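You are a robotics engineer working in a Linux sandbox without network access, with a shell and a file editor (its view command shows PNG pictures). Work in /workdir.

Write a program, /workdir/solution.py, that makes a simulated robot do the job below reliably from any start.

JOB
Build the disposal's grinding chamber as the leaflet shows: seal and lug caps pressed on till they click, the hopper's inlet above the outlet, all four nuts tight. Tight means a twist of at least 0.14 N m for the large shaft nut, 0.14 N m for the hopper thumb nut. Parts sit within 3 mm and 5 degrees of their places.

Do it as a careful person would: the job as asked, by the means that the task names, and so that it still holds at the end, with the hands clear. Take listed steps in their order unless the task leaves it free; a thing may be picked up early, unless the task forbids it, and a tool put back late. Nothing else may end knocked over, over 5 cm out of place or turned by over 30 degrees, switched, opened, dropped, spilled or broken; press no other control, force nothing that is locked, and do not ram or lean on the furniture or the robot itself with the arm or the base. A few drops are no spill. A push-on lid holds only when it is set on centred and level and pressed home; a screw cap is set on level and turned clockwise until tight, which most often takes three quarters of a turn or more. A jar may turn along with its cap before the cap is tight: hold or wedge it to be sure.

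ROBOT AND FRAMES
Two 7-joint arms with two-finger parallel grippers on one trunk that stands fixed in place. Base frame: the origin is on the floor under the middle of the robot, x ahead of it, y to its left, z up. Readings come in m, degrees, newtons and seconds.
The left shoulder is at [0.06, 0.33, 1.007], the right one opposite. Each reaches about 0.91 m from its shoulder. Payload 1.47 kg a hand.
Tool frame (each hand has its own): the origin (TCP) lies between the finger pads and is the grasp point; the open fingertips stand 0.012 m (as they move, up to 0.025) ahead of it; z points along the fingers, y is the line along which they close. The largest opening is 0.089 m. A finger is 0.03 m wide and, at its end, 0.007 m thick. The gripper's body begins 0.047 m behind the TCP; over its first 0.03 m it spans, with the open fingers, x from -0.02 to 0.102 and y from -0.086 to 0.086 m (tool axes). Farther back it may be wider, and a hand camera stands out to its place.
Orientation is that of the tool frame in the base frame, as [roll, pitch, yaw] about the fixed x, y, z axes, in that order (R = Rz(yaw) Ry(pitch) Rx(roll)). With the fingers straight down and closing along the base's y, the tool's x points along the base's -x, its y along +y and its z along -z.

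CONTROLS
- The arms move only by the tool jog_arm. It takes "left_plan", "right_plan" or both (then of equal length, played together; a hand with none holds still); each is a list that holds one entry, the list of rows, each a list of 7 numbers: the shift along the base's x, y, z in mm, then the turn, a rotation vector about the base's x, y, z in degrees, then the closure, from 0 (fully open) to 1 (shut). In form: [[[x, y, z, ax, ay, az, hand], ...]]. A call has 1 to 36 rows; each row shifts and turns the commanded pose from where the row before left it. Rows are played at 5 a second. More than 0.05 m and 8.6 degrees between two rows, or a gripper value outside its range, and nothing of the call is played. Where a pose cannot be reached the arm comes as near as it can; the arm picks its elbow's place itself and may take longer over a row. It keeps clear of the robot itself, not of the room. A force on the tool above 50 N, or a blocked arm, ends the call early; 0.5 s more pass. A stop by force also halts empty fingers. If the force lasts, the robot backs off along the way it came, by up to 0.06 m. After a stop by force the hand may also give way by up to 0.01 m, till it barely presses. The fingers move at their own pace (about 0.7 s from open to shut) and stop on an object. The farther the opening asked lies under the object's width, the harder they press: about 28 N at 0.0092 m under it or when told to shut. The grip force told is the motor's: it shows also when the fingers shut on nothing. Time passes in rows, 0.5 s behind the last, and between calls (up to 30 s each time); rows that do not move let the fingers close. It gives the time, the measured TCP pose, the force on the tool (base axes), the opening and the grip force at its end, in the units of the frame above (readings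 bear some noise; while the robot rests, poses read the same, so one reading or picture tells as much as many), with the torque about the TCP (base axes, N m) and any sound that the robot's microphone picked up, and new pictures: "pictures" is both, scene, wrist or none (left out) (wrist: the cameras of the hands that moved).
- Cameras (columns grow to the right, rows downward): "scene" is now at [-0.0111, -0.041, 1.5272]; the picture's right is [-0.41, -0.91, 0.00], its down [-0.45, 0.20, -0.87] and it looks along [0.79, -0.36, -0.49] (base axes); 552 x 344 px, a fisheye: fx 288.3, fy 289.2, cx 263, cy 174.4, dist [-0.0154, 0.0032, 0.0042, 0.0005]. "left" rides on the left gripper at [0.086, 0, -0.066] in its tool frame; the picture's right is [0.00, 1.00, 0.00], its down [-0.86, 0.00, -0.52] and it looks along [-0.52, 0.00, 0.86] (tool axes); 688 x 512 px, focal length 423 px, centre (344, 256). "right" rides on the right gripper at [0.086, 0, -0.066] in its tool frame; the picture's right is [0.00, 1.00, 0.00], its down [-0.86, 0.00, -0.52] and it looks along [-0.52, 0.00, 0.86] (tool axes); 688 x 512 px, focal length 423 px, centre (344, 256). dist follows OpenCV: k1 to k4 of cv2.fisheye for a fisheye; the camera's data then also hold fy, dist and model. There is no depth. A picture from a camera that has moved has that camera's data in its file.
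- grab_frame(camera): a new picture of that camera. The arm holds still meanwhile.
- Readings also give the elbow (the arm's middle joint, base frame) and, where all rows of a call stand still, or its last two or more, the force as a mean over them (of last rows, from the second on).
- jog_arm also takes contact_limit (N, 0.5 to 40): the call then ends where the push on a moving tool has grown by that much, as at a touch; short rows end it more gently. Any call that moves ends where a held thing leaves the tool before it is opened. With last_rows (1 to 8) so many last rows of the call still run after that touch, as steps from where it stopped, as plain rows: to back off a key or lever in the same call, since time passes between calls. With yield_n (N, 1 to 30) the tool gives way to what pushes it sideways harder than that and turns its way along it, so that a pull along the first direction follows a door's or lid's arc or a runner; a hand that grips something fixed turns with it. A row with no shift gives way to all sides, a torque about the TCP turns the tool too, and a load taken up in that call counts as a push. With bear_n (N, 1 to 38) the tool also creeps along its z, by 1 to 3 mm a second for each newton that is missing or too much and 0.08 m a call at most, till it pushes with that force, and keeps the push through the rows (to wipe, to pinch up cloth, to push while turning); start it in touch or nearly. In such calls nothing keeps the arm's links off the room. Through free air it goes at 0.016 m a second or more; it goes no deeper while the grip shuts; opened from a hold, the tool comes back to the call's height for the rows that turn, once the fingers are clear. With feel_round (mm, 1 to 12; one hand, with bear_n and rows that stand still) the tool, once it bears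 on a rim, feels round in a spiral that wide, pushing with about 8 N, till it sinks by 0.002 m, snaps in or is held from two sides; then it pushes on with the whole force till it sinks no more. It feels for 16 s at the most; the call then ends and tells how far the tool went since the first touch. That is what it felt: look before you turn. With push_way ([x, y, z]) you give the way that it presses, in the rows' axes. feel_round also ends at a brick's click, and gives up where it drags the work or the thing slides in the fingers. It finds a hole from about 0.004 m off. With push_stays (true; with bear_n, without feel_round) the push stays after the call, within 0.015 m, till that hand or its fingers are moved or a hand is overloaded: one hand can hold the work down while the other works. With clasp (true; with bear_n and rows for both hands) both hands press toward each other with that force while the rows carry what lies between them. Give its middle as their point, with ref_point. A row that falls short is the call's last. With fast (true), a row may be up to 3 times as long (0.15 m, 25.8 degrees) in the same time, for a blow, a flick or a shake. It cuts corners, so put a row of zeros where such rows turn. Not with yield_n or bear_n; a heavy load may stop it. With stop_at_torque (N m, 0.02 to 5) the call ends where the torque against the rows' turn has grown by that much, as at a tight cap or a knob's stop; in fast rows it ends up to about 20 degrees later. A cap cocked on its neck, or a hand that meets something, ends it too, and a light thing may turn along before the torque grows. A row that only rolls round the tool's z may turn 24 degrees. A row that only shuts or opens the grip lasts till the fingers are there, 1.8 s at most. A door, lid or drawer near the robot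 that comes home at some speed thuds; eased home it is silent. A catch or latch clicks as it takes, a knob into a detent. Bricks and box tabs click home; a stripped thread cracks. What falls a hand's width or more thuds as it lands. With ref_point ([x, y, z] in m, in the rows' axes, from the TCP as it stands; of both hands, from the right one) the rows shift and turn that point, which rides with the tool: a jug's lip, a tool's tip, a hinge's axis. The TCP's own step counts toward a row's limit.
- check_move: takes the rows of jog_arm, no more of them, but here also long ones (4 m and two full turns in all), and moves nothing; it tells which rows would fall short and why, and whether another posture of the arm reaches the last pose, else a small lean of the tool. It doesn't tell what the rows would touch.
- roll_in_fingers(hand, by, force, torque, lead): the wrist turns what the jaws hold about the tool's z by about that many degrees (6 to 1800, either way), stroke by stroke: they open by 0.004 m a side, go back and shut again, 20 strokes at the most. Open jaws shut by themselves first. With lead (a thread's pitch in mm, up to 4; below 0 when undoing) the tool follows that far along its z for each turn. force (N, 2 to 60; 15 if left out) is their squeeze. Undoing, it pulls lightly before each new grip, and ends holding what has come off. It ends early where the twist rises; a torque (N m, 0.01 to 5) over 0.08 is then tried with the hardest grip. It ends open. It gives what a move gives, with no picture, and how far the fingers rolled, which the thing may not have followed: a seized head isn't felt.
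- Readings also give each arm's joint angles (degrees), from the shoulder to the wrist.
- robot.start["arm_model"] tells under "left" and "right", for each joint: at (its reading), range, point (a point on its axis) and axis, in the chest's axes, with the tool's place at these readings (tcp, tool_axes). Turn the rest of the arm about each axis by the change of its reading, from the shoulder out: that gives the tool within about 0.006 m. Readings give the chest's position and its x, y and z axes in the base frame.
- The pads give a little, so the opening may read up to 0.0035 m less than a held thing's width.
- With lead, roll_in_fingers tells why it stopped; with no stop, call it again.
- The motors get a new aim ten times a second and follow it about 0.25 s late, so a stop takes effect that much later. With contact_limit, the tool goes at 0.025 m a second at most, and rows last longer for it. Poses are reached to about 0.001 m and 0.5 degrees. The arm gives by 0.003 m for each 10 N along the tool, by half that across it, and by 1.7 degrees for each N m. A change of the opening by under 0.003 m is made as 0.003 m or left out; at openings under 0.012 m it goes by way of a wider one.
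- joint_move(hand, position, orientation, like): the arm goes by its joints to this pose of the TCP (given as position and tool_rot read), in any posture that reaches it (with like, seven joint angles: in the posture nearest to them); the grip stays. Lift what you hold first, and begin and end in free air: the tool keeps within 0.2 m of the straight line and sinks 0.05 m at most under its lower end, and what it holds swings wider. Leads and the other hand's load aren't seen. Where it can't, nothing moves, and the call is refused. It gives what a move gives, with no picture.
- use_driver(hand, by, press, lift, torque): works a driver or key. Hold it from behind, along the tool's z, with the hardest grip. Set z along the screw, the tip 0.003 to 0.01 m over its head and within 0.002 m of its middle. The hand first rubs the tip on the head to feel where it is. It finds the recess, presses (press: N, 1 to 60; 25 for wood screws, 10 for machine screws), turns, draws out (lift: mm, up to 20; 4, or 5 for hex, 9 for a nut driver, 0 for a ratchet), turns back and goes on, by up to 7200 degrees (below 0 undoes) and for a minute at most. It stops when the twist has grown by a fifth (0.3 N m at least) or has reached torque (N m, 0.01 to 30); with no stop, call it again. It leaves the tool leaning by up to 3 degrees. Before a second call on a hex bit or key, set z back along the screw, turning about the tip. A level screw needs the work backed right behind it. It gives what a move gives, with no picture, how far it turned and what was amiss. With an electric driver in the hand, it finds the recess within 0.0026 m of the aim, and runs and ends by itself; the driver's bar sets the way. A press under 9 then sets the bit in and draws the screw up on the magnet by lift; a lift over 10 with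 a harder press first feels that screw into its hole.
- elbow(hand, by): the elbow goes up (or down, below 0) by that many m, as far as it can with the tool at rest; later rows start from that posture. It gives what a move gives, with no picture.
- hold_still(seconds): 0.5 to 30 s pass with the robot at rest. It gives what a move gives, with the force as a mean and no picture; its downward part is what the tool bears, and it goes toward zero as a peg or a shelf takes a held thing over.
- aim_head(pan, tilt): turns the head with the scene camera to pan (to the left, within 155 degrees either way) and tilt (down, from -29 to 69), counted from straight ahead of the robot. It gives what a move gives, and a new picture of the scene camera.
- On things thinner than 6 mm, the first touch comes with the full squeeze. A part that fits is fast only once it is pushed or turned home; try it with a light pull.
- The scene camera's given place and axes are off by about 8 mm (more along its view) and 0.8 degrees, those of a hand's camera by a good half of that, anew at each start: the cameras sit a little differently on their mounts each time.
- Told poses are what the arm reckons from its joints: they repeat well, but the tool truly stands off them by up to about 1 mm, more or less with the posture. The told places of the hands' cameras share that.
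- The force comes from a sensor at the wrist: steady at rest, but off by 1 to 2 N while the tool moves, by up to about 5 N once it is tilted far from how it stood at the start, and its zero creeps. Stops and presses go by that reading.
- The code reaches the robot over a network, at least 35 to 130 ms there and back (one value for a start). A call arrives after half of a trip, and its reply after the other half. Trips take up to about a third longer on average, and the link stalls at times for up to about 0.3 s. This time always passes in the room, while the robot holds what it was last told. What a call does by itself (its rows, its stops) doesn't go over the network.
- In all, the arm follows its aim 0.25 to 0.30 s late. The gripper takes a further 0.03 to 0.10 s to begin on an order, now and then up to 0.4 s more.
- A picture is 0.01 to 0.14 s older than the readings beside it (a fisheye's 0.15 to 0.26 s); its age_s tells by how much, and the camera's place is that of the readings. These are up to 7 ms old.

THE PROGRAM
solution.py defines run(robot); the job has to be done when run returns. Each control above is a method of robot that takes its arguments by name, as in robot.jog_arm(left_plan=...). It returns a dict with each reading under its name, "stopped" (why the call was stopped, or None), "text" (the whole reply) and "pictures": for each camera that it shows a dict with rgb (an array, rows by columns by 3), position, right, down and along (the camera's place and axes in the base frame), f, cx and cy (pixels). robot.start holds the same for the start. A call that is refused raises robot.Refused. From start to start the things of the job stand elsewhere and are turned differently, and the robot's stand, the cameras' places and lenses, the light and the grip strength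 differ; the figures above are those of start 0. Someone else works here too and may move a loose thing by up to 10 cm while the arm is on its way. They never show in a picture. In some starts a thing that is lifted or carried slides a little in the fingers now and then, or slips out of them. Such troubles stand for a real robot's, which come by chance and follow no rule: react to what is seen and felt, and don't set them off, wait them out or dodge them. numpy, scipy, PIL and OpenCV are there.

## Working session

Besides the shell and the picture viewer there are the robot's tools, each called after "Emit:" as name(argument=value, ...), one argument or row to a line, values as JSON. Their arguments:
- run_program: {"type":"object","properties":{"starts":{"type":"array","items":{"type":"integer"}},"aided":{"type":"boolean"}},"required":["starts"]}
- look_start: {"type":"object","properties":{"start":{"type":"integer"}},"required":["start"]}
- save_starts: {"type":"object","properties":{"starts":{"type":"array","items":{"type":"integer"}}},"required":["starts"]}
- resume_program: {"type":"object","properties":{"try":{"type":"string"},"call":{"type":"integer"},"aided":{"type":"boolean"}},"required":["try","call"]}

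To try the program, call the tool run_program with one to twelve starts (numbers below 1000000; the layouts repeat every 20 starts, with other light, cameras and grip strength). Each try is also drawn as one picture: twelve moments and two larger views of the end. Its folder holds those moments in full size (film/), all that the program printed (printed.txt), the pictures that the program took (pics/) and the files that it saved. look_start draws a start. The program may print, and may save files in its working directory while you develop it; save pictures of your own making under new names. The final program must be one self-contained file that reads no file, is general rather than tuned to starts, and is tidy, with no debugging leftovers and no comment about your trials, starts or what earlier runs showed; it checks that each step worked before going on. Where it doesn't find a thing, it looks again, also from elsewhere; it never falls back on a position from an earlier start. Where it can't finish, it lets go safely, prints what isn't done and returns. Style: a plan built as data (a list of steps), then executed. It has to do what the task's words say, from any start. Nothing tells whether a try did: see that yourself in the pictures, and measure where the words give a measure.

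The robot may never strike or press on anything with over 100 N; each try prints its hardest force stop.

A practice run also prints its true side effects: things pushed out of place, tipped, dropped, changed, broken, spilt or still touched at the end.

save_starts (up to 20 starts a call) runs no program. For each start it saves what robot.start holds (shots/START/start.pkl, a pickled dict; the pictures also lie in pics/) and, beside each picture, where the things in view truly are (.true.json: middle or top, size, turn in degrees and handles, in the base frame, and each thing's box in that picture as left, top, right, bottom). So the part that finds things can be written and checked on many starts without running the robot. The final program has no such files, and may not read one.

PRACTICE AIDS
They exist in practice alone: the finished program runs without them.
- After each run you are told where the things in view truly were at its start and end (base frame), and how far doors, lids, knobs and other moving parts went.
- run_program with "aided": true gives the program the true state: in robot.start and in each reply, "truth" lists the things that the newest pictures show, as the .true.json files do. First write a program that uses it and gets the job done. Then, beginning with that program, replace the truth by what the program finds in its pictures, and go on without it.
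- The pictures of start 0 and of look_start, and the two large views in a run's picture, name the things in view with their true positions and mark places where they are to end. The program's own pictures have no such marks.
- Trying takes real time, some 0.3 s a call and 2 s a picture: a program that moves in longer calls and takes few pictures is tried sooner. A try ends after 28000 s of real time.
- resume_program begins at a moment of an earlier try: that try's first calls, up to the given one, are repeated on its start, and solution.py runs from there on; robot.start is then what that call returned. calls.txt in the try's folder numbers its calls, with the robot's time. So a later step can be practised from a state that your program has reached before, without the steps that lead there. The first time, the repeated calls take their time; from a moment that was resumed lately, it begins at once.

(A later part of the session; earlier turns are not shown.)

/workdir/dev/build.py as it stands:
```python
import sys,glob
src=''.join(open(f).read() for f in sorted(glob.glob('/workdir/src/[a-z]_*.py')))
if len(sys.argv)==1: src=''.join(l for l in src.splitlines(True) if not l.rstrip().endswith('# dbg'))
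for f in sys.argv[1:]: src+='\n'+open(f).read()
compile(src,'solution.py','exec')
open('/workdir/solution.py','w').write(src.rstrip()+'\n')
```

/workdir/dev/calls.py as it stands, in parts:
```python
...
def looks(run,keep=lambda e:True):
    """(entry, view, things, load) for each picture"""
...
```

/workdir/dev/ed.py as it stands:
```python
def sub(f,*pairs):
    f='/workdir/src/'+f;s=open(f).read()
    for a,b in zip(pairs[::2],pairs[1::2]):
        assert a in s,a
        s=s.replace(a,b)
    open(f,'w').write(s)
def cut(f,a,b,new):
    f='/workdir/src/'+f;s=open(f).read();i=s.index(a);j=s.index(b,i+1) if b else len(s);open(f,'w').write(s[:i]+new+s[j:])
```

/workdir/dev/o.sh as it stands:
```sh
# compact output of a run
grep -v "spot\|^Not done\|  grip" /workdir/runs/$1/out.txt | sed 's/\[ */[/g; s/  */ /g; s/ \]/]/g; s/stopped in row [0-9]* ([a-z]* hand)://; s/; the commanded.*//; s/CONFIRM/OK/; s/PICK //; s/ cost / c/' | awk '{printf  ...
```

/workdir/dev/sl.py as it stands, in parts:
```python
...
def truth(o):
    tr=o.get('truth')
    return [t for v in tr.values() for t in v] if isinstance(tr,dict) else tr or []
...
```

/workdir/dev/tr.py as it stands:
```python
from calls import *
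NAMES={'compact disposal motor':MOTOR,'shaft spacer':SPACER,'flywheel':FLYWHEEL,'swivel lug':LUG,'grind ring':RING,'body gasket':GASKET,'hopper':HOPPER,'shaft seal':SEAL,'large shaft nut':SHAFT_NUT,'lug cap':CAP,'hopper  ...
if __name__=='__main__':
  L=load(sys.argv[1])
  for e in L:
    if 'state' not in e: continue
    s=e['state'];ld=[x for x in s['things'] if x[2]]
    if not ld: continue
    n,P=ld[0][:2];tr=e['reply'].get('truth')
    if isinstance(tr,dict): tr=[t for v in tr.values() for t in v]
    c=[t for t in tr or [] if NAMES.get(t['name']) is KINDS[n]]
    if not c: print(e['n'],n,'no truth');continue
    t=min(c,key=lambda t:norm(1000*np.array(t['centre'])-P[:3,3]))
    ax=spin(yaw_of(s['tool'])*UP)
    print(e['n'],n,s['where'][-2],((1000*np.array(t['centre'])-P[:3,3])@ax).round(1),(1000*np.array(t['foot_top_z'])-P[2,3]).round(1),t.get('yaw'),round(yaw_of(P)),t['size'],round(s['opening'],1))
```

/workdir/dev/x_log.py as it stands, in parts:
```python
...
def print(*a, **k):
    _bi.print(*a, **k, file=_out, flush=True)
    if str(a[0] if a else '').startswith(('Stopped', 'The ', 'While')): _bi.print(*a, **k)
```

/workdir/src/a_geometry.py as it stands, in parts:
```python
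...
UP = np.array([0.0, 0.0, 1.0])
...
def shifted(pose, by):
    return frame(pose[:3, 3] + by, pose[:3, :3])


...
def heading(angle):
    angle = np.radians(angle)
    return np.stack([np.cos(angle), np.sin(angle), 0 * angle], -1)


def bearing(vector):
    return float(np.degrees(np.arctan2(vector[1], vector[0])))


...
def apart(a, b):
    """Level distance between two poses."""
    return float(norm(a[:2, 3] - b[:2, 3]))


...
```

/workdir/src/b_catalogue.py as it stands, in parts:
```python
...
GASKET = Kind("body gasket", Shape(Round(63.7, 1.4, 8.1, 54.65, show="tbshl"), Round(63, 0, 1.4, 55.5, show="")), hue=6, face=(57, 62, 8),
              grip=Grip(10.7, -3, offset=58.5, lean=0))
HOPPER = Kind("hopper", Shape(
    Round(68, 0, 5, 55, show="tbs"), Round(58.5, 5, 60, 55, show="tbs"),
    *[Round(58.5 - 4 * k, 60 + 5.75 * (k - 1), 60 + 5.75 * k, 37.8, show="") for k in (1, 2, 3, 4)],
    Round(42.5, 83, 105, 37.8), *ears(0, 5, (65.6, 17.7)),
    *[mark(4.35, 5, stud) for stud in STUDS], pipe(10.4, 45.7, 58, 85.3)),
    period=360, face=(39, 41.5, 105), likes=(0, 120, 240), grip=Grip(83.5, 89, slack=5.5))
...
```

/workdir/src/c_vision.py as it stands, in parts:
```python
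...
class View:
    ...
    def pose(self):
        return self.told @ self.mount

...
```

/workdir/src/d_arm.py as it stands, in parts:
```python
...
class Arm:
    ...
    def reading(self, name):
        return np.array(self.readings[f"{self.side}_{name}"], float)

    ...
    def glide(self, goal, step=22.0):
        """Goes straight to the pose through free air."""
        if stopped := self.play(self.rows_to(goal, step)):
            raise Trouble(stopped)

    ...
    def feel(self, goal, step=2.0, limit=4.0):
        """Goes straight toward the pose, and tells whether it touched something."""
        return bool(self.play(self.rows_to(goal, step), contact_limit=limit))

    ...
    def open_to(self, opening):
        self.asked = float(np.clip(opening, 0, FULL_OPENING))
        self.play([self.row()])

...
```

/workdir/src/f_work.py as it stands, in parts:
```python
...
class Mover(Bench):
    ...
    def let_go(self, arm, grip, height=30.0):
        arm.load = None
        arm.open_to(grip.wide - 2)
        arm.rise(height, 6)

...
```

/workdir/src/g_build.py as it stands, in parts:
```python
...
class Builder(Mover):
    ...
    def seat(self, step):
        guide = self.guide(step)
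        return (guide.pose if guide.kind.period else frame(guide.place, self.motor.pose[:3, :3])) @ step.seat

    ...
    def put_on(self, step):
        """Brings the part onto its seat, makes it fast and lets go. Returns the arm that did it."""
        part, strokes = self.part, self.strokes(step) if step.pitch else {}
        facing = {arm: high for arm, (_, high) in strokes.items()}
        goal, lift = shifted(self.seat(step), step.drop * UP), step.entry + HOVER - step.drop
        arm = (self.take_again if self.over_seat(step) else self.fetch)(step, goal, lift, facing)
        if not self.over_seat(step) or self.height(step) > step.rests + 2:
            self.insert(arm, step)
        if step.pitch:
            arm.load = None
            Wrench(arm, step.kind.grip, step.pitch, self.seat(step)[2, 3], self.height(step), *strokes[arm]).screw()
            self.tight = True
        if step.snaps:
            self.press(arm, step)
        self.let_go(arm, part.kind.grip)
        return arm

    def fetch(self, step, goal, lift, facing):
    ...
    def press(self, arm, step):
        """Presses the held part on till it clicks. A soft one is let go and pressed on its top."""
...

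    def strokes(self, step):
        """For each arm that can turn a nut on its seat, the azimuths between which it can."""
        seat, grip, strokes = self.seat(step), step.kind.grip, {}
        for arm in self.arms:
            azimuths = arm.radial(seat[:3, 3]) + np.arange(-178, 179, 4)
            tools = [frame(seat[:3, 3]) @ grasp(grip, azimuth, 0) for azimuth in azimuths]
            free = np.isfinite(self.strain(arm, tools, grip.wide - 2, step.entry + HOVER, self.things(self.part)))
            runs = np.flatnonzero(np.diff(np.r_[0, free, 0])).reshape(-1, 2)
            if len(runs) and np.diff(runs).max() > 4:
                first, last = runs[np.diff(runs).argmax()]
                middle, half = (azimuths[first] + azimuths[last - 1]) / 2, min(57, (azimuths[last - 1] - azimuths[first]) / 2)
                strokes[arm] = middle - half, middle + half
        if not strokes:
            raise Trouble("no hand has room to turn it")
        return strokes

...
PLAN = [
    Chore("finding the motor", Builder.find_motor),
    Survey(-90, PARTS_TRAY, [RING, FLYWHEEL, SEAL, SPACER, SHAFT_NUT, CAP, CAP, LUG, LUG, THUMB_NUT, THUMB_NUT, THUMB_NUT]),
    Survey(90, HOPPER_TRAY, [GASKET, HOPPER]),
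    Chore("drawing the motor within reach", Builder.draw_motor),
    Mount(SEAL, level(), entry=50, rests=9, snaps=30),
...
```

```bash
cd /workdir/dev; for s in 43 45 57 40 59 58; do echo "== $s"; sh o.sh 030_start$s 900 | grep -i "gasket\|ring\|hopper"; done; cat sl.py | head -30; python3 sl.py 030; sed -n 1,30p calls.py; grep -n "^def " lib.py
```

```text
== 43
#1@25 SURVEY 12 of 12 nut0.99 spacer0.97 seal0.95 nut0.94 lug0.93 flywheel0.88 nut0.87 nut0.87 lug0.85 ring0.84 cap0.84 cap0.81; SURVEY 12 of 12 seal0.97 spacer0.95 nut0.94 lug0.90 nut0.90 nut0.89 flywheel0.88 nut0.87 cap0.87 lug0.86 ring0.85 cap0.75
#2@35 CAL left [1.54 3.02 -2.11] [0.28 -0.18 -0.17] [641.67 255.82 752.76] 0.0 0.84; SURVEY 2 of 2 gasket0.90 hopper0.71; SURVEY 2 of 2 gasket0.84 hopper0.67
#4@100 grind ring right c0.4 lean 0 az -30 192.5; firm [0. 0. 0.] 0.0 0.92; firm [-0.1 0.1 0.3] 0.4 0.91; firm [-0.5 -0.1 0.4] 0.4 0.9; track motor [-0. 0.1 -0.1] -0.1 0.79; down [-0.2 -0.4 0.5] -2; track motor [0.1 -0.2 -0.2] 0.1 0.82; OK [0.2 -0.6 0.3] 0.0 0.88
#5@128 body gasket left c5.3 lean 0 az -15 165.3; firm [0. 0. 0.] 0.0 0.56; firm [0. 0. 0.] 0.0 0.73; firm [-0.3 0.2 0.] 0.0 0.67; track ring [-1.3 2.1 1.1] 0.0 0.49; down [0.5 1. 36.3] 1; track ring [0.8 -0.2 0.8] -0.0 0.6; OK [-0.1 -0.4 21.] 0.2 5.8 0.53
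hopper left c16.8 lean 10 az -6 286.1; firm [0. 0. 0.] 0.0 0.75; firm [0.2 -0.3 0.] 0.1 0.82; firm [0. -0.2 -0.3] 0.0 0.75; down [-0.8 -0.6 0.6] 0; track motor [-0.4 0.3 0.4] -0.1 0.6; OK [0.5 -0.6 0.4] 0.1 0.73
== 45
#1@25 SURVEY 12 of 12 nut0.99 spacer0.96 seal0.95 nut0.94 nut0.94 nut0.92 lug0.91 lug0.90 cap0.89 flywheel0.89 ring0.88 cap0.87; SURVEY 12 of 12 nut0.98 seal0.97 nut0.95 lug0.91 spacer0.91 nut0.91 flywheel0.89 ring0.87 nut0.86 lug0.86 cap0.83 cap0.83
#2@35 CAL left [-2.1 4.19 -8.17] [-0.33 -0.06 0.38] [620.52 194.06 751.69] -0.0 0.93; SURVEY 2 of 2 gasket0.95 hopper0.92; SURVEY 2 of 2 gasket0.94 hopper0.87
#3@83 #4@83 grind ring right c0.1 lean 0 az -15 79.5; firm [0. 0. 0.] 0.0 0.95; firm [-0. 0.4 0.6] 0.6 0.98; firm [-0.4 0.2 0.7] 0.7 0.95; track motor [-0. 0.2 0.1] -0.0 0.78; down [-0.3 0.4 0.1] -2; track motor [-0. 0. -0.1] 0.0 0.84; OK [-0.3 0.3 0.2] 0.0 0.87
#5@113 body gasket left c5.8 lean 0 az -15 156.5; firm [0. 0. 0.] 0.0 0.61; firm [-0.3 -0.1 2.9] 2.5 0.72; firm [-0.1 -1. 8.4] 6.5 0.52
While fitting a body gasket: the body gasket has slid in the fingers.
body gasket left c5.7 lean 0 az -15 267.0; firm [0. 0. 0.] 0.0 0.68; firm [0.1 -0.3 1.9] 1.7 0.7; firm [-0.1 0.2 2.2] 1.8 0.72; track ring [-0.5 2.4 -0.1] 0.0 0.82; down [-0.1 -1.2 35.1] 3; track ring [0.4 -0.2 -0.1] -0.0 0.89; OK [0.4 -0.5 10.] 0.0 3.4 0.57
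hopper left c36.7 lean 20 az -79 307.9; firm [0. 0. 0.] 0.0 0.87; firm [0.1 -0. 0.] 0.1 0.8; firm [-0.5 -0.8 -0.2] 0.2 0.83; down [0.4 0.7 32.6] -3; again [0.9 0.7 0.2] -1; track motor [-0. 0.2 0.] 0.0 0.83; OK [0.8 0.3 0.2] -0.3 0.84
== 57
#1@25 SURVEY 12 of 12 nut0.99 nut0.98 spacer0.98 seal0.96 nut0.95 nut0.95 flywheel0.92 lug0.90 lug0.90 ring0.88 cap0.84 cap0.80; SURVEY 12 of 12 spacer0.97 seal0.96 nut0.96 nut0.94 flywheel0.92 nut0.92 nut0.91 lug0.90 ring0.89 cap0.85 lug0.84 cap0.78
#2@35 CAL left [0.96 -0.47 -4.01] [-0.18 -0.18 -0.16] [683.73 271.83 752.2] 0.0 0.89; SURVEY 2 of 2 gasket0.93 hopper0.89; SURVEY 2 of 2 gasket0.89 hopper0.82
#4@100 grind ring right c5.8 lean 5 az -45 186.0; firm [0. 0. 0.] 0.0 0.87; firm [-0.2 0.5 0.2] 0.3 0.91; firm [-0.6 2.1 5.5] 2.8 0.94; track motor [0. -0.1 -0.1] 0.0 0.81; down [0. 0.7 0.3] -2; track motor [-0.1 -0. 0.] -0.0 0.84; OK [0.4 0.6 0.2] 0.0 0.88
#5@128 body gasket left c5.1 lean 0 az 0 159.3; firm [0. 0. 0.] 0.0 0.51; firm [0. -0.2 -0.2] 0.2 0.64; firm [-0.3 -0. -0.1] 0.2 0.71; track ring [0. 1.3 0.2] -0.0 0.77; down [0.3 -0.8 34.8] 1; track ring [-0.2 -0. 0.1] -0.0 0.73; OK [0.9 0.5 20.4] 0.5 11.5 0.72
#6@158 hopper left c26.3 lean 20 az -1 275.5; firm [0. 0. 0.] 0.0 0.83; firm [0.5 -0.2 -0.1] 0.1 0.83; track motor [0.1 1.3 -0.2] 0.1 0.82
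hopper left c15.5 lean 5 az 104 325.8; firm [0. 0. 0.] 0.0 0.84; firm [0.4 -0.1 0.] 0.0 0.85; firm [-1.2 -0.5 -0.1] 0.1 0.81; down [0.7 -0.5 0.3] -2; track motor [-0.1 0.2 0.2] -0.1 0.76; OK [0.8 -0.8 0.3] 0.0 0.81
== 40
#1@25 SURVEY 12 of 12 nut0.99 spacer0.96 seal0.94 nut0.94 nut0.93 lug0.91 lug0.91 nut0.89 flywheel0.88 ring0.87 cap0.84 cap0.75; SURVEY 12 of 12 nut0.97 seal0.96 nut0.94 spacer0.94 nut0.92 nut0.89 lug0.89 flywheel0.88 ring0.87 lug0.86 cap0.78 cap0.76
#2@35 CAL left [3.46 -2.45 0.61] [0.53 -0.51 0.22] [591.36 199.45 751.59] -0.0 0.94; SURVEY 2 of 2 gasket0.96 hopper0.89; SURVEY 2 of 2 gasket0.94 hopper0.85
#4@100 grind ring right c0.1 lean 0 az -15 187.5; firm [0. 0. 0.] 0.0 0.92; firm [-0.1 0.3 0.9] 1.0 0.93; firm [0.1 0.4 0.8] 0.9 0.89; track motor [0.2 0.1 -0.4] 0.0 0.77; down [0. -0.4 0.2] -2; track motor [-0. 0.2 -0.3] 0.0 0.84; OK [0.2 -0.7 0.3] 0.0 0.88
#5@128 body gasket left c6.4 lean 0 az 0 163.7; firm [0. 0. 0.] 0.0 0.75; firm [0.3 -0.1 0.3] 0.3 0.73; firm [0.2 -0.5 -0.7] 0.3 0.74; track ring [-0.5 -0.3 0.1] 0.0 0.89; down [1.1 -1.3 36.5] 1; track ring [-0.1 0.2 0.] -0.0 0.89; track ring [0.4 0.4 0.3] 0.0 0.97; OK [0.1 -0.9 9.9] 0.0 15.0 0.53
hopper left c23.2 lean 15 az -30 284.8; firm [0. 0. 0.] 0.0 0.86; firm [0. 0.2 -0.4] 0.2 0.83; firm [0.6 0.2 3.7] 1.2 0.86; down [-0.6 0.2 0.3] -2; track motor [-0. 0.1 0.1] -0.0 0.84; OK [0.2 -0.4 0.3] 0.1 0.83
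== 59
#1@25 SURVEY 12 of 12 spacer0.94 nut0.92 nut0.89 lug0.88 seal0.87 nut0.85 cap0.85 lug0.85 cap0.84 ring0.83 nut0.80 flywheel0.79; SURVEY 12 of 12 nut0.93 spacer0.92 seal0.91 nut0.90 nut0.87 lug0.87 nut0.87 cap0.81 ring0.80 lug0.80 flywheel0.79 cap0.77
#2@35 CAL left [-0.72 2.03 1.66] [0.15 -0.36 -0.57] [559.12 187.25 752.42] -0.0 0.9; SURVEY 2 of 2 gasket0.94 hopper0.86; SURVEY 2 of 2 gasket0.90 hopper0.83
#4@100 grind ring right c0.0 lean 0 az -15 181.2; firm [0. 0. 0.] 0.0 0.78; firm [0.1 0.1 0.3] 0.4 0.77; firm [-0.1 -0.4 0.6] 0.7 0.82; track motor [-0. -0.1 -0.5] 0.0 0.74; down [0.6 0.5 0.2] -2; track motor [0. 0.1 -0.1] 0.0 0.77; OK [0.3 0.1 -1.2] -0.0 0.67
#5@128 body gasket left c6.3 lean 0 az 0 158.0; firm [0. 0. 0.] 0.0 0.62; firm [-0.1 -0.3 0.] 0.1 0.61; firm [0. 0. -0.4] 0.1 0.63; track ring [-0.3 0.1 -0.] 0.0 0.62; down [-0.3 -0.5 37.5] 1; again [-0.4 -0.5 37.5] 1; track ring [0.5 0.4 0.3] 0.0 0.54; OK [0.2 -0.2 26.7] 0.1 6.2 0.65
hopper left c22.6 lean 15 az -23 273.1; firm [0. 0. 0.] 0.0 0.81; firm [0.4 -0.1 0.1] 0.1 0.81; firm [0.3 -0.3 0.1] 0.2 0.78; down [-0.7 0.2 0.6] -2; track motor [-0.2 -0.4 0.7] -0.0 0.74; OK [-0.6 -0.1 0.1] -0.4 0.82
== 58
#1@25 SURVEY 12 of 12 nut0.99 spacer0.98 seal0.98 nut0.96 nut0.94 nut0.94 flywheel0.94 lug0.91 ring0.90 lug0.89 cap0.86 cap0.84; SURVEY 12 of 12 seal0.98 spacer0.96 nut0.96 nut0.94 nut0.94 flywheel0.94 nut0.93 lug0.91 ring0.90 lug0.87 cap0.85 cap0.81
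#2@35 CAL left [0.14 -2.37 -5.28] [0.17 -0.65 0.15] [602.45 173.06 751.39] 0.0 0.9; SURVEY 2 of 2 gasket0.96 hopper0.85; SURVEY 2 of 2 gasket0.87 hopper0.82
#4@100 grind ring right c0.1 lean 0 az -15 192.6; firm [0. 0. 0.] 0.0 0.92; firm [-0. 0.2 0.5] 0.6 0.96; firm [0.1 0.3 0.6] 0.7 0.92; track motor [-0.2 -0.1 -0.4] -0.1 0.8; down [-0.3 0.5 0.8] -1; track motor [-0.2 -0.1 -0.1] 0.0 0.87; OK [-0.1 0.3 0.3] 0.0 0.95
#5@128 body gasket left c6.4 lean 0 az 0 167.5; firm [0. 0. 0.] 0.0 0.55; firm [0. 0.4 2.8] 2.4 0.76; firm [-0. 0.3 3.] 2.5 0.73; track ring [-0.3 -1.3 -0.8] 0.0 0.61; down [1. -0.2 35.9] 0; track ring [0.8 0. 0.1] 0.0 0.65; OK [0.8 1.7 1.3] 0.0 0.7 0.8
hopper left c22.6 lean 15 az -25 291.6; firm [0. 0. 0.] 0.0 0.75; firm [0.5 0.2 -0.3] 0.1 0.83; firm [0.2 0. -0.4] 0.1 0.81; down [-0.2 -0.5 0.6] -2; track motor [0. 0.1 0.5] -0.1 0.78; OK [0. -0.8 0.] 0.2 0.79
from tr import *
def tool(o,h): return frame(1000*np.array(o[h+'_position']),Rotation.from_euler('xyz',o[h+'_tool_rot'],degrees=True).as_matrix())
def truth(o):
    tr=o.get('truth')
    return [t for v in tr.values() for t in v] if isinstance(tr,dict) else tr or []
if __name__=='__main__':
 for r in sorted(glob.glob('/workdir/runs/%s_*/log.pkl'%sys.argv[1])):
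  run=r.split('/')[-2];L=load(run);first=None;clock=0;out=[];N=0
  for e in L:
    if 'reply' in e and 'left the tool' in (e['reply'].get('stopped') or ''): out.append(f"LEFT {first and first[0].split()[-1]}@{e['n']}+{e['reply']['clock']-(first[2] if first else 0):.0f}s")
    clock=e.get('reply',{}).get('clock',clock)
    if 'state' not in e: continue
    s=e['state'];ld=[x for x in s['things'] if x[2]]
    if not ld: first=None;continue
    n,P=ld[0][:2];c=[t for t in truth(e['reply']) if NAMES.get(t['name']) is KINDS[n]]
    if not c: continue
    t=min(c,key=lambda t:norm(1000*np.array(t['centre'])-P[:3,3]));p=apply(inv(s['tool']),1000*np.array(t['centre']))
    if not first: first=(n,p,clock);N+=1;seen=p
    elif norm(p-seen)>1.9 and s['opening']>2: out.append(f"{n.split()[-1]}@{e['n']}{s['where'][-2][:3]}{(p-seen).round().astype(int).tolist()}t{t.get('tilt')}");seen=p
  print(run,N,*out)
030_start40 3 hopper@188put[0, 0, 3]t1
030_start43 3
030_start45 4 gasket@137put[1, -1, 11]t9
030_start57 4 ring@122put[0, 1, 6]t3
030_start58 3
030_start59 3
from lib import *
def load(run): return pickle.load(open(f'/workdir/runs/{run}/log.pkl','rb'))
def show(L,a=0,b=9999):
    for e in L:
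        if not a<=e["n"]<=b or "reply" not in e or e['n']==0: continue
        k=e['args'];o=e['reply'];h='left' if 'left_plan' in k or k.get('hand')=='left' or k.get('camera')=='left' else 'right'
        if e['name'] in('hold_still','grab_frame'): continue
        rows=k.get(h+'_plan',[[]])[0];T=Rotation.from_euler('xyz',o[h+'_tool_rot'],degrees=True).as_matrix()
        print(e['n'],'%.0f'%o['clock'],e['name'][:5],h[0],len(rows) or '',np.sum(rows,0)[:6].round(1) if rows else '',{a:b for a,b in k.items() if a in('contact_limit','bear_n','feel_round')} or '','->',(1000*np.array(o[h+'_position'])).round(1),'az%.0f'%bearing(T[:,0]),'w%.1f'%(1000*o[h+'_opening']),'F',np.array(o[h+'_force']),'M%.2f'%o[h+'_moment'][2],(o['stopped'] or '')[:110],*[l for l in o['text'].splitlines() if 'heard' in l])
KINDS={k.name:k for k in (MOTOR,PARTS_TRAY,HOPPER_TRAY,SEAL,SPACER,FLYWHEEL,SHAFT_NUT,LUG,CAP,RING,GASKET,HOPPER,THUMB_NUT)}
def looks(run,keep=lambda e:True):
    """(entry, view, things, load) for each picture"""
    L=load(run);files=sorted(glob.glob(f'/workdir/runs/{run}/pics/*_[lr]*.png'))[2:];out=[]
    for e,f in zip([e for e in L if 'state' in e],files):
        if not keep(e): continue
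        s=e['state'];v=view(f,s['mount']);v.hand=Thing(hand_kind(round(s['opening'])),s['tool'])
        T=[Thing(KINDS[n],p) for n,p,_,_ in s['things']];ld=[t for t,x in zip(T,s['things']) if x[2]]
        out.append((e,v,T,ld[0] if ld else None))
    return out
if __name__=='__main__': show(load(sys.argv[1]),*map(int,sys.argv[2:]))
6:def pic(f):
9:def view(f,mount=np.eye(4),w=None):
15:def mnt(c): return frame(c[:3],spin(c[3:]))
17:def overlay(v,things,s=3,others=(),rough=True,crop=True,size=600,gamma=.7):
30:def sheet(ims,cols=3,out='/tmp/m.png'):
34:def desc(t): return '%-11s %s yaw %6.1f tilt %4.1f score %.2f'%(t.kind.name,t.place,yaw_of(t.pose),tilt_of(t.pose),t.score)
35:def tune(build,x,widths=(4,3,3,2,2,1.5,1,1),free=None):
```

```bash
cd /workdir/dev; cat > gv.py <<'E'
from sl import *
ims=[]
for s in sys.argv[2:]:
    run=f'{sys.argv[1]}_start{s}'
    ls=looks(run,lambda e:'locate' in e['state']['where'])
    ls=[l for l in ls if any(t.kind is GASKET and apart(t.pose,l[2][0].pose)<20 for t in l[2]) and not any(t.kind is HOPPER and apart(t.pose,l[2][0].pose)<20 for t in l[2])]
    for e,v,T,ld in ls[-1:]:
        print(s,e['n'],[(np.round(t['centre'],4).tolist(),t.get('tilt'),t['foot_top_z']) for t in truth(e['reply']) if 'gasket' in t['name']])
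        ims.append(cv2.resize(v.rgb.astype(np.uint8),None,fx=.75,fy=.75))
W=np.vstack([np.hstack((ims+[ims[0]*0]*6)[i:i+3]) for i in range(0,len(ims),3)]);cv2.imwrite('/tmp/m.png',W[...,::-1])
E
python3 gv.py 030 43 45 57 40 59 58
```

```text
43 158 [([0.614, -0.083, 0.89], 10, [0.873, 0.907])]
45 181 [([0.618, -0.118, 0.888], 9, [0.87, 0.906])]
57 158 [([0.603, -0.064, 0.887], 12, [0.866, 0.908])]
40 162 [([0.63, -0.135, 0.891], 14, [0.871, 0.911])]
59 159 [([0.619, -0.13, 0.888], 10, [0.869, 0.908])]
58 158 [([0.624, -0.129, 0.865], 0, [0.861, 0.869])]
```

View /tmp/m.png

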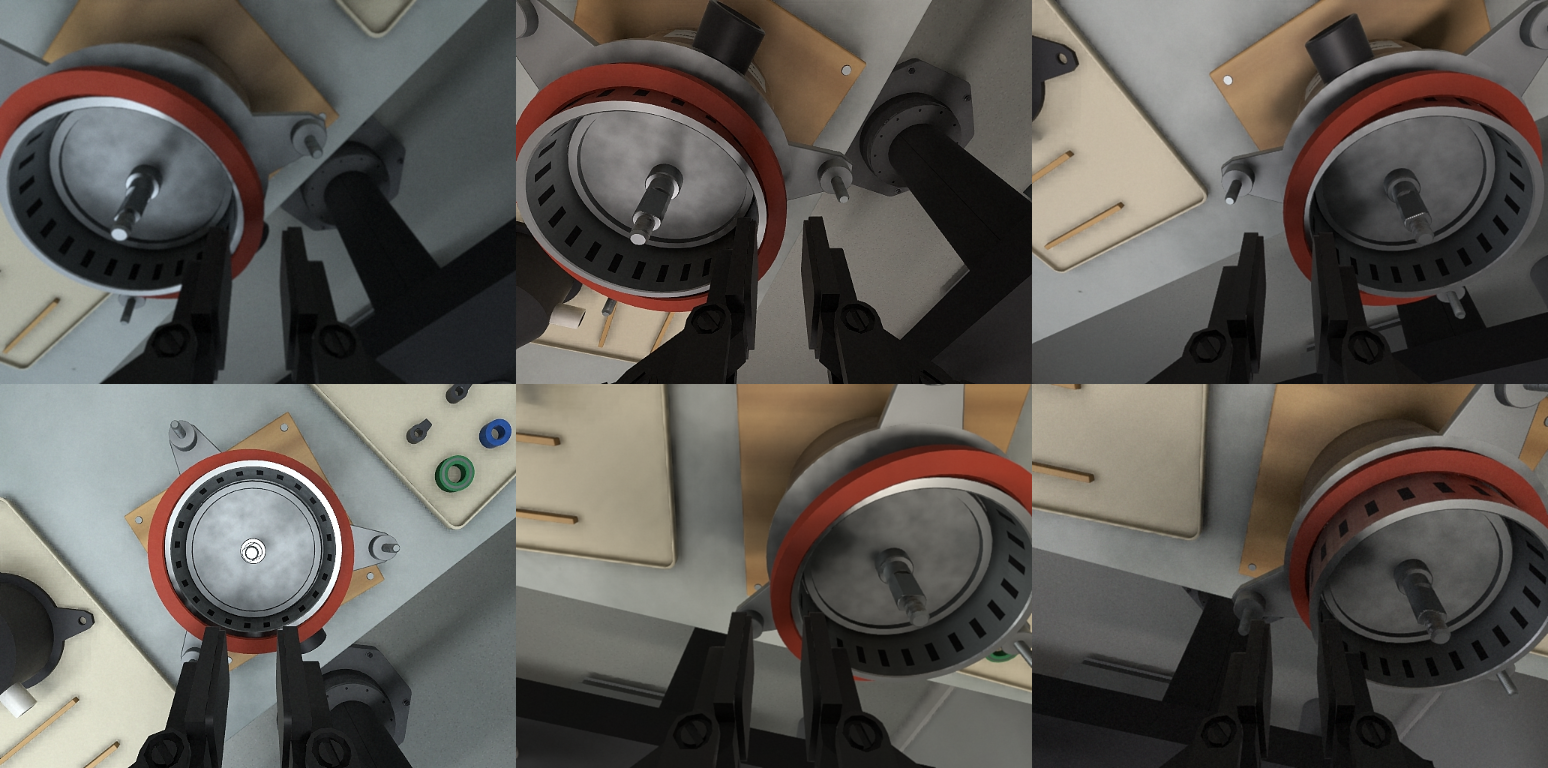

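```bash
cd /workdir/dev; cat > e1.py <<'E'
from ed import *
sub('g_build.py',
"""            self.press(arm, step)
        self.let_go""",
"""            self.press(arm, step)
        if step.dip:
            self.tamp(arm, step)
        self.let_go""",
"""    def strokes(self, step):""",
'''    def tamp(self, arm, step):
        """Lets the held part fall round its guide, and pushes down the side that was held, which tends to stick."""
        self.let_go(arm, step.kind.grip, 20)
        arm.open_to(0)
        start = shifted(arm.pose, 5 * heading(bearing(arm.pose[:3, 3] - self.seat(step)[:3, 3])))
        arm.glide(start)
        arm.feel(shifted(start, -34 * UP), 2, 6)
        print("  tamp", round(arm.pose[2, 3] - start[2, 3], 1), arm.reading("force"))  # dbg
        arm.glide(start, 6)

    def strokes(self, step):''')
E
python3 e1.py; cat > x_gask.py <<'E'

PLAN[:] = PLAN[:4] + PLAN[13:15]
E
python3 build.py x_gask.py x_log.py
```

```text
(no output)
```

Emit:
run_program(
  starts=[43,57,40,59,48,46],
  aided=true,
)

```text
start 43: the program ran to its end; ended at 287 s after 164 calls; force stops 0; side effects: none; picture: runs/031_start43/film.png
truly, at the start (base frame, m): compact disposal motor middle [0.679, -0.068, 0.825], turned -94.0 degrees; shaft spacer middle [0.573, -0.329, 0.749], turned -88.0 degrees; flywheel middle [0.794, -0.413, 0.754], turned -88.0 degrees; swivel lug middle [0.629, -0.274, 0.748], turned -88.0 degrees; swivel lug middle [0.631, -0.33, 0.748], turned -88.0 degrees; grind ring middle [0.786, -0.291, 0.762], turned -88.0 degrees; body gasket middle [0.642, 0.256, 0.756], turned -96.0 degrees; hopper middle [0.788, 0.187, 0.796], turned -96.0 degrees; shaft seal middle [0.571, -0.273, 0.748], turned -88.0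 degrees; large shaft nut middle [0.575, -0.385, 0.75], turned -88.0 degrees; lug cap middle [0.633, -0.383, 0.749], turned -88.0 degrees; lug cap middle [0.635, -0.439, 0.749], turned -88.0 degrees; hopper thumb nut middle [0.577, -0.441, 0.75], turned -88.0 degrees; hopper thumb nut middle [0.689, -0.325, 0.75], turned -88.0 degrees; hopper thumb nut middle [0.691, -0.381, 0.75], turned -88.0 degrees; hopper tray middle [0.728, 0.211, 0.746], turned -96.0 degrees
truly, at the end (base frame, m): compact disposal motor middle [0.613, -0.084, 0.825], turned -96.0 degrees; shaft spacer middle [0.573, -0.329, 0.749], turned -88.0 degrees; flywheel middle [0.794, -0.413, 0.754], turned -88.0 degrees; grind ring middle [0.612, -0.084, 0.879], turned -49.0 degrees; body gasket middle [0.612, -0.084, 0.889], turned -134.0 degrees; hopper middle [0.788, 0.187, 0.796], turned -96.0 degrees; shaft seal middle [0.571, -0.273, 0.748], turned -88.0 degrees; flywheel tray middle [0.692, -0.353, 0.745], turned -88.0 degrees; hopper tray middle [0.728, 0.211, 0.746], turned -96.0 degrees
The grinding chamber is built.

start 57: the program ran to its end; ended at 358 s after 198 calls; force stops 0; side effects: none; picture: runs/031_start57/film.png
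truly, at the start (base frame, m): compact disposal motor middle [0.683, -0.034, 0.825], turned 86.0 degrees; shaft spacer middle [0.61, -0.312, 0.749], turned -87.0 degrees; flywheel middle [0.832, -0.395, 0.754], turned -87.0 degrees; swivel lug middle [0.665, -0.257, 0.748], turned -87.0 degrees; swivel lug middle [0.668, -0.313, 0.748], turned -87.0 degrees; grind ring middle [0.822, -0.273, 0.762], turned -87.0 degrees; body gasket middle [0.684, 0.271, 0.756], turned -91.0 degrees; hopper middle [0.836, 0.216, 0.796], turned -91.0 degrees; shaft seal middle [0.607, -0.256, 0.748], turned -87.0 degrees; large shaft nut middle [0.612, -0.368, 0.75], turned -87.0 degrees; lug cap middle [0.67, -0.366, 0.749], turned -87.0 degrees; lug cap middle [0.673, -0.422, 0.749], turned -87.0 degrees; hopper thumb nut middle [0.615, -0.424, 0.75], turned -87.0 degrees; hopper thumb nut middle [0.726, -0.307, 0.75], turned -87.0 degrees; hopper thumb nut middle [0.728, -0.363, 0.75], turned -87.0 degrees; flywheel tray middle [0.729, -0.335, 0.745], turned -87.0 degrees
truly, at the end (base frame, m): compact disposal motor middle [0.598, -0.06, 0.825], turned 84.0 degrees; flywheel middle [0.832, -0.395, 0.754], turned -87.0 degrees; grind ring middle [0.6, -0.06, 0.879], turned -34.0 degrees; body gasket middle [0.599, -0.059, 0.865], turned -123.0 degrees; hopper middle [0.836, 0.216, 0.796], turned -91.0 degrees; shaft seal middle [0.607, -0.256, 0.748], turned -87.0 degrees; large shaft nut middle [0.612, -0.368, 0.75], turned -87.0 degrees; hopper tray middle [0.773, 0.235, 0.746], turned -91.0 degrees; flywheel tray middle [0.729, -0.335, 0.745], turned -87.0 degrees
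While fitting a body gasket: the body gasket has slid in the fingers.
The grinding chamber is built.

start 40: the program ran to its end; ended at 287 s after 164 calls; force stops 0; side effects: none; picture: runs/031_start40/film.png
truly, at the start (base frame, m): compact disposal motor middle [0.667, -0.132, 0.825], turned -97.0 degrees; shaft spacer middle [0.564, -0.398, 0.749], turned -83.0 degrees; flywheel middle [0.791, -0.464, 0.754], turned -83.0 degrees; swivel lug middle [0.615, -0.34, 0.748], turned -83.0 degrees; swivel lug middle [0.622, -0.395, 0.748], turned -83.0 degrees; grind ring middle [0.773, -0.344, 0.762], turned -83.0 degrees; body gasket middle [0.591, 0.199, 0.756], turned -90.0 degrees; hopper middle [0.744, 0.146, 0.796], turned -90.0 degrees; shaft seal middle [0.557, -0.343, 0.748], turned -83.0 degrees; large shaft nut middle [0.57, -0.454, 0.75], turned -83.0 degrees; lug cap middle [0.628, -0.447, 0.749], turned -83.0 degrees; lug cap middle [0.634, -0.503, 0.749], turned -83.0 degrees; hopper thumb nut middle [0.577, -0.51, 0.75], turned -83.0 degrees; hopper thumb nut middle [0.679, -0.385, 0.75], turned -83.0 degrees; hopper thumb nut middle [0.685, -0.441, 0.75], turned -83.0 degrees
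truly, at the end (base frame, m): compact disposal motor middle [0.631, -0.132, 0.825], turned -97.0 degrees; shaft spacer middle [0.564, -0.398, 0.749], turned -83.0 degrees; flywheel middle [0.791, -0.464, 0.754], turned -83.0 degrees; swivel lug middle [0.615, -0.34, 0.748], turned -83.0 degrees; grind ring middle [0.629, -0.132, 0.879], turned -63.0 degrees; body gasket middle [0.629, -0.132, 0.889], turned -67.0 degrees; hopper middle [0.744, 0.146, 0.796], turned -90.0 degrees; shaft seal middle [0.557, -0.343, 0.748], turned -83.0 degrees; hopper tray middle [0.681, 0.164, 0.746], turned -90.0 degrees; flywheel tray middle [0.684, -0.413, 0.745], turned -83.0 degrees
The grinding chamber is built.

start 59: the program ran to its end; ended at 279 s after 164 calls; force stops 0; side effects: none; picture: runs/031_start59/film.png
truly, at the start (base frame, m): compact disposal motor middle [0.633, -0.129, 0.825], turned -77.0 degrees; shaft spacer middle [0.502, -0.388, 0.749], turned -92.0 degrees; flywheel middle [0.716, -0.488, 0.754], turned -92.0 degrees; swivel lug middle [0.562, -0.338, 0.748], turned -92.0 degrees; swivel lug middle [0.56, -0.394, 0.748], turned -92.0 degrees; grind ring middle [0.717, -0.366, 0.762], turned -92.0 degrees; body gasket middle [0.559, 0.187, 0.756], turned -83.0 degrees; hopper middle [0.717, 0.154, 0.796], turned -83.0 degrees; shaft seal middle [0.504, -0.332, 0.748], turned -92.0 degrees; large shaft nut middle [0.5, -0.444, 0.75], turned -92.0 degrees; lug cap middle [0.558, -0.446, 0.749], turned -92.0 degrees; lug cap middle [0.555, -0.502, 0.749], turned -92.0 degrees; hopper thumb nut middle [0.497, -0.5, 0.75], turned -92.0 degrees; hopper thumb nut middle [0.618, -0.392, 0.75], turned -92.0 degrees; hopper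 thumb nut middle [0.616, -0.448, 0.75], turned -92.0 degrees; flywheel tray middle [0.619, -0.42, 0.745], turned -92.0 degrees
truly, at the end (base frame, m): compact disposal motor middle [0.62, -0.13, 0.825], turned -77.0 degrees; shaft spacer middle [0.502, -0.388, 0.749], turned -92.0 degrees; flywheel middle [0.716, -0.488, 0.754], turned -92.0 degrees; swivel lug middle [0.562, -0.338, 0.748], turned -92.0 degrees; grind ring middle [0.619, -0.13, 0.879], turned -66.0 degrees; body gasket middle [0.619, -0.13, 0.865], turned -68.0 degrees; hopper middle [0.717, 0.154, 0.796], turned -83.0 degrees; shaft seal middle [0.504, -0.332, 0.748], turned -92.0 degrees; hopper tray middle [0.653, 0.164, 0.746], turned -83.0 degrees; flywheel tray middle [0.619, -0.42, 0.745], turned -92.0 degrees
The grinding chamber is built.

start 48: the program ran to its end; ended at 249 s after 149 calls; force stops 0; side effects: none; picture: runs/031_start48/film.png
truly, at the start (base frame, m): compact disposal motor middle [0.454, -0.006, 0.825], turned -92.0 degrees; shaft spacer middle [0.313, -0.3, 0.749], turned -89.0 degrees; flywheel middle [0.54, -0.394, 0.754], turned 90.0 degrees; swivel lug middle [0.37, -0.246, 0.748], turned -89.0 degrees; swivel lug middle [0.371, -0.302, 0.748], turned -89.0 degrees; grind ring middle [0.526, -0.265, 0.762], turned -89.0 degrees; body gasket middle [0.359, 0.311, 0.756], turned -97.0 degrees; hopper middle [0.505, 0.241, 0.796], turned -97.0 degrees; shaft seal middle [0.312, -0.244, 0.748], turned -89.0 degrees; large shaft nut middle [0.314, -0.356, 0.75], turned -89.0 degrees; lug cap middle [0.372, -0.354, 0.749], turned -89.0 degrees; lug cap middle [0.374, -0.41, 0.749], turned -89.0 degrees; hopper thumb nut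 middle [0.316, -0.412, 0.75], turned -89.0 degrees; hopper thumb nut middle [0.429, -0.297, 0.75], turned -89.0 degrees; hopper thumb nut middle [0.43, -0.353, 0.75], turned -89.0 degrees; flywheel tray middle [0.432, -0.325, 0.745], turned -89.0 degrees
truly, at the end (base frame, m): compact disposal motor middle [0.454, -0.006, 0.825], turned -92.0 degrees; shaft spacer middle [0.313, -0.3, 0.749], turned -89.0 degrees; flywheel middle [0.54, -0.394, 0.754], turned 90.0 degrees; swivel lug middle [0.37, -0.246, 0.748], turned -89.0 degrees; swivel lug middle [0.371, -0.302, 0.748], turned -89.0 degrees; grind ring middle [0.453, -0.005, 0.879], turned -45.0 degrees; body gasket middle [0.454, -0.006, 0.89], turned -129.0 degrees; hopper middle [0.505, 0.241, 0.796], turned -97.0 degrees; shaft seal middle [0.312, -0.244, 0.748], turned -89.0 degrees; large shaft nut middle [0.314, -0.356, 0.75], turned -89.0 degrees; lug cap middle [0.372, -0.354, 0.749], turned -89.0 degrees; lug cap middle [0.374, -0.41, 0.749], turned -89.0 degrees; hopper thumb nut middle [0.316, -0.412, 0.75], turned -89.0 degrees; hopper thumb nut middle [0.429, -0.297, 0.75], turned -89.0 degrees; hopper thumb nut middle [0.43, -0.353, 0.75], turned -89.0 degrees; flywheel tray middle [0.432, -0.325, 0.745], turned -89.0 degrees
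The grinding chamber is built.

start 46: the program ran to its end; ended at 193 s after 110 calls; force stops 0; side effects: none; picture: runs/031_start46/film.png
truly, at the start (base frame, m): compact disposal motor middle [0.519, -0.472, 0.825], turned -54.0 degrees; shaft spacer middle [0.277, -0.572, 0.749], turned -134.0 degrees; flywheel middle [0.371, -0.79, 0.754], turned -134.0 degrees; swivel lug middle [0.355, -0.575, 0.748], turned -134.0 degrees; swivel lug middle [0.317, -0.615, 0.748], turned -134.0 degrees; grind ring middle [0.452, -0.699, 0.762], turned -134.0 degrees; body gasket middle [0.713, -0.236, 0.756], turned -127.0 degrees; hopper middle [0.804, -0.37, 0.796], turned -127.0 degrees; shaft seal middle [0.316, -0.532, 0.748], turned -134.0 degrees; large shaft nut middle [0.238, -0.613, 0.75], turned -134.0 degrees; lug cap middle [0.28, -0.653, 0.749], turned -134.0 degrees; lug cap middle [0.242, -0.693, 0.749], turned -134.0 degrees; hopper thumb nut middle [0.2, -0.653, 0.75], turned -134.0 degrees; hopper thumb nut middle [0.361, -0.653, 0.75], turned -134.0 degrees; hopper thumb nut middle [0.322, -0.693, 0.75], turned -134.0 degrees; flywheel tray middle [0.343, -0.674, 0.745], turned -134.0 degrees
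truly, at the end (base frame, m): compact disposal motor middle [0.519, -0.472, 0.825], turned -54.0 degrees; shaft spacer middle [0.277, -0.572, 0.749], turned -134.0 degrees; flywheel middle [0.371, -0.79, 0.754], turned -134.0 degrees; swivel lug middle [0.317, -0.615, 0.748], turned -134.0 degrees; grind ring middle [0.518, -0.473, 0.879], turned -98.0 degrees; body gasket middle [0.517, -0.473, 0.865], turned -105.0 degrees; hopper middle [0.804, -0.37, 0.796], turned -127.0 degrees; shaft seal middle [0.316, -0.532, 0.748], turned -134.0 degrees; large shaft nut middle [0.238, -0.613, 0.75], turned -134.0 degrees; lug cap middle [0.28, -0.653, 0.749], turned -134.0 degrees; lug cap middle [0.242, -0.693, 0.749], turned -134.0 degrees; hopper thumb nut middle [0.2, -0.653, 0.75], turned -134.0 degrees; hopper thumb nut middle [0.361, -0.653, 0.75], turned -134.0 degrees; hopper tray middle [0.764, -0.318, 0.746], turned -127.0 degrees; flywheel tray middle [0.343, -0.674, 0.745], turned -134.0 degrees
The grinding chamber is built.
```

```bash
cd /workdir/dev; for s in 43 57 40 59 48 46; do echo "== $s"; sh o.sh 031_start$s 900 | grep "body gasket"; done; python3 gv.py 031 43 57 40 59 48 46; python3 calls.py 031_start43 148 164
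```

```text
== 43
#5@128 body gasket left c5.3 lean 0 az -15 164.7; firm [0. 0. 0.] 0.0 0.68; firm [-0.1 -0.1 0.4] 0.2 0.79; firm [-0.2 0.1 -0.2] 0.1 0.7; track ring [-0.7 1.9 1.] -0.0 0.56; down [0.8 -0.4 35.2] 0; tamp -28.4 [-0.3 0.3 0.6]; track ring [-0.1 -0.4 0.9] 0.0 0.7; OK [-0.4 -1.3 7.8] 0.0 4.6 0.57
== 57
#5@128 body gasket left c5.2 lean 0 az 0 163.8; firm [0. 0. 0.] 0.0 0.56; firm [0.3 -0.3 3.5] 1.7 0.35
While fitting a body gasket: the body gasket has slid in the fingers.
body gasket left c5.2 lean 0 az 0 311.1; firm [0. 0. 0.] 0.0 0.58; firm [-0.1 -0. 4.3] 3.0 0.7; firm [-0.4 -0. 4.4] 3.2 0.68; track ring [-0.1 1.5 0.9] 0.0 0.78; down [0.3 0.2 32.6] 2; tamp -27.3 [-0.6 0. 0.5]; track ring [0.4 0. -0.1] -0.0 0.7; OK [-0.6 1.2 0.5] 0.0 5.3 0.76
== 40
#5@128 body gasket left c6.5 lean 0 az 0 163.5; firm [0. 0. 0.] 0.0 0.79; firm [-0.3 0.1 -0.] 0.0 0.76; firm [-0.4 -0.2 -0.] 0.1 0.7; track ring [-0.7 0.2 -0.6] 0.0 0.91; down [0.4 -0.3 35.8] 1; tamp -11.6 [0. 0.1 0.3]; track ring [-0. -0.3 -0.3] -0.0 0.88; OK [0.5 0.9 21.4] 0.0 6.4 0.55
== 59
#5@128 body gasket left c6.3 lean 0 az 0 161.5; firm [0. 0. 0.] 0.0 0.55; firm [-0.1 -0.4 3.2] 2.3 0.72; firm [0.2 -0.9 5.5] 5.0 0.41; track ring [-0. 0.6 -0.3] 0.0 0.6; down [1. 0.1 36.2] 1; tamp -28.3 [0.2 0. 1.]; track ring [0.8 -0.3 0.4] -0.0 0.79; OK [0.3 1.3 1.2] 0.0 4.4 0.77
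== 48
#5@113 body gasket left c5.1 lean 0 az -15 158.3; firm [0. 0. 0.] 0.0 0.66; firm [-0.4 0. 0.] 0.0 0.72; firm [-0.1 0.3 0.2] 0.2 0.66; track ring [-0.4 0. 0.9] -0.0 0.74; down [1.2 -0.7 35.5] 1; tamp -13.1 [0.4 -0.5 0.6]; track ring [0.3 -0.2 0.6] -0.0 0.74; OK [0.3 0. 10.9] 0.2 3.8 0.56
== 46
#5@75 body gasket right c5.7 lean 0 az -30 145.4; firm [0. 0. 0.] 0.0 0.63; firm [-0.1 0.4 4.6] 2.8 0.73; firm [0. 0.5 4.7] 3.0 0.73; track ring [0. 0. -0.2] -0.0 0.84; down [-0.5 -0.3 34.7] 0; tamp -28.8 [-0.1 -0.2 0.8]; track ring [0.4 -0.3 -0.1] -0.0 0.85; OK [-0.2 0.9 0.9] -0.1 5.0 0.8
43 164 [([0.612, -0.084, 0.889], 10, [0.869, 0.909])]
57 198 [([0.599, -0.059, 0.865], 0, [0.861, 0.869])]
40 164 [([0.629, -0.132, 0.889], 11, [0.872, 0.906])]
59 164 [([0.619, -0.13, 0.865], 0, [0.861, 0.869])]
48 149 [([0.454, -0.006, 0.89], 12, [0.868, 0.912])]
46 110 [([0.517, -0.473, 0.865], 0, [0.861, 0.869])]
148 264 jog_a l 8 [  0.    0.  165.1   0.    0.    0. ]  -> [626.  198.8 979.2] az-15 w10.4 F [-0.3  0.3 -0.6] M0.00 
149 266 joint l    -> [ 568.1 -122.3  980.1] az-51 w10.4 F [-0.3  0.3 -0.4] M0.00 
150 267 jog_a l 2 [  0.3   0.6 -37.7   0.1  -0.1   0.1]  -> [ 569.2 -121.1  943.3] az-51 w10.4 F [-0.2  0.2 -0.3] M0.00 
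153 270 jog_a l 2 [ 0.1  2.3 -5.5 -2.2  2.9 -0. ]  -> [ 568.3 -118.5  936.7] az-51 w10.4 F [-0.3  0.1 -0.3] M0.02 
154 273 jog_a l 10 [  0.9  -0.2 -17.2  -0.1  -0.1  -0. ] {'contact_limit': 4.0} -> [ 569.9 -119.2  922.6] az-51 w10.4 F [-0.2  0.2  0.4] M0.01 stopped in row 10 (left hand): the force on the tool changed by as much as was asked; the commanded pose now l
155 274 jog_a l 1 [0. 0. 0. 0. 0. 0.]  -> [ 569.9 -119.1  922.4] az-51 w18.3 F [-0.3  0.2  0.1] M0.01 
156 275 jog_a l 4 [ 0.  0. 20.  0.  0.  0.]  -> [ 569.5 -118.8  943. ] az-51 w18.3 F [-0.5  0.3 -0.2] M0.00 
157 276 jog_a l 1 [0. 0. 0. 0. 0. 0.]  -> [ 569.5 -118.8  942.9] az-51 w0.0 F [-0.5  0.2 -0.1] M0.00 
158 277 jog_a l 1 [-3.8 -3.2  0.   0.   0.   0. ]  -> [ 565.6 -121.5  942.8] az-51 w0.0 F [-0.2  0.3  0. ] M0.01 
159 281 jog_a l 17 [  0.1  -0.5 -33.9   0.    0.    0. ] {'contact_limit': 6} -> [ 566.4 -122.   914.5] az-51 w0.0 F [-0.3  0.3  0.6] M0.01 stopped in row 17 (left hand): the force on the tool changed by as much as was asked; the commanded pose now l
160 283 jog_a l 5 [-0.7 -0.  28.4  0.   0.   0. ]  -> [ 565.  -122.   942.9] az-51 w0.0 F [-0.1  0.   0.1] M0.00 
161 284 jog_a l 1 [0. 0. 0. 0. 0. 0.]  -> [ 564.9 -122.   942.6] az-51 w18.8 F [-0.3  0.   0.1] M0.01 
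162 286 jog_a l 6 [ 0.  0. 30.  0.  0.  0.]  -> [ 565.5 -121.8  972.5] az-51 w18.8 F [-0.4  0.2 -0.3] M0.00 
```

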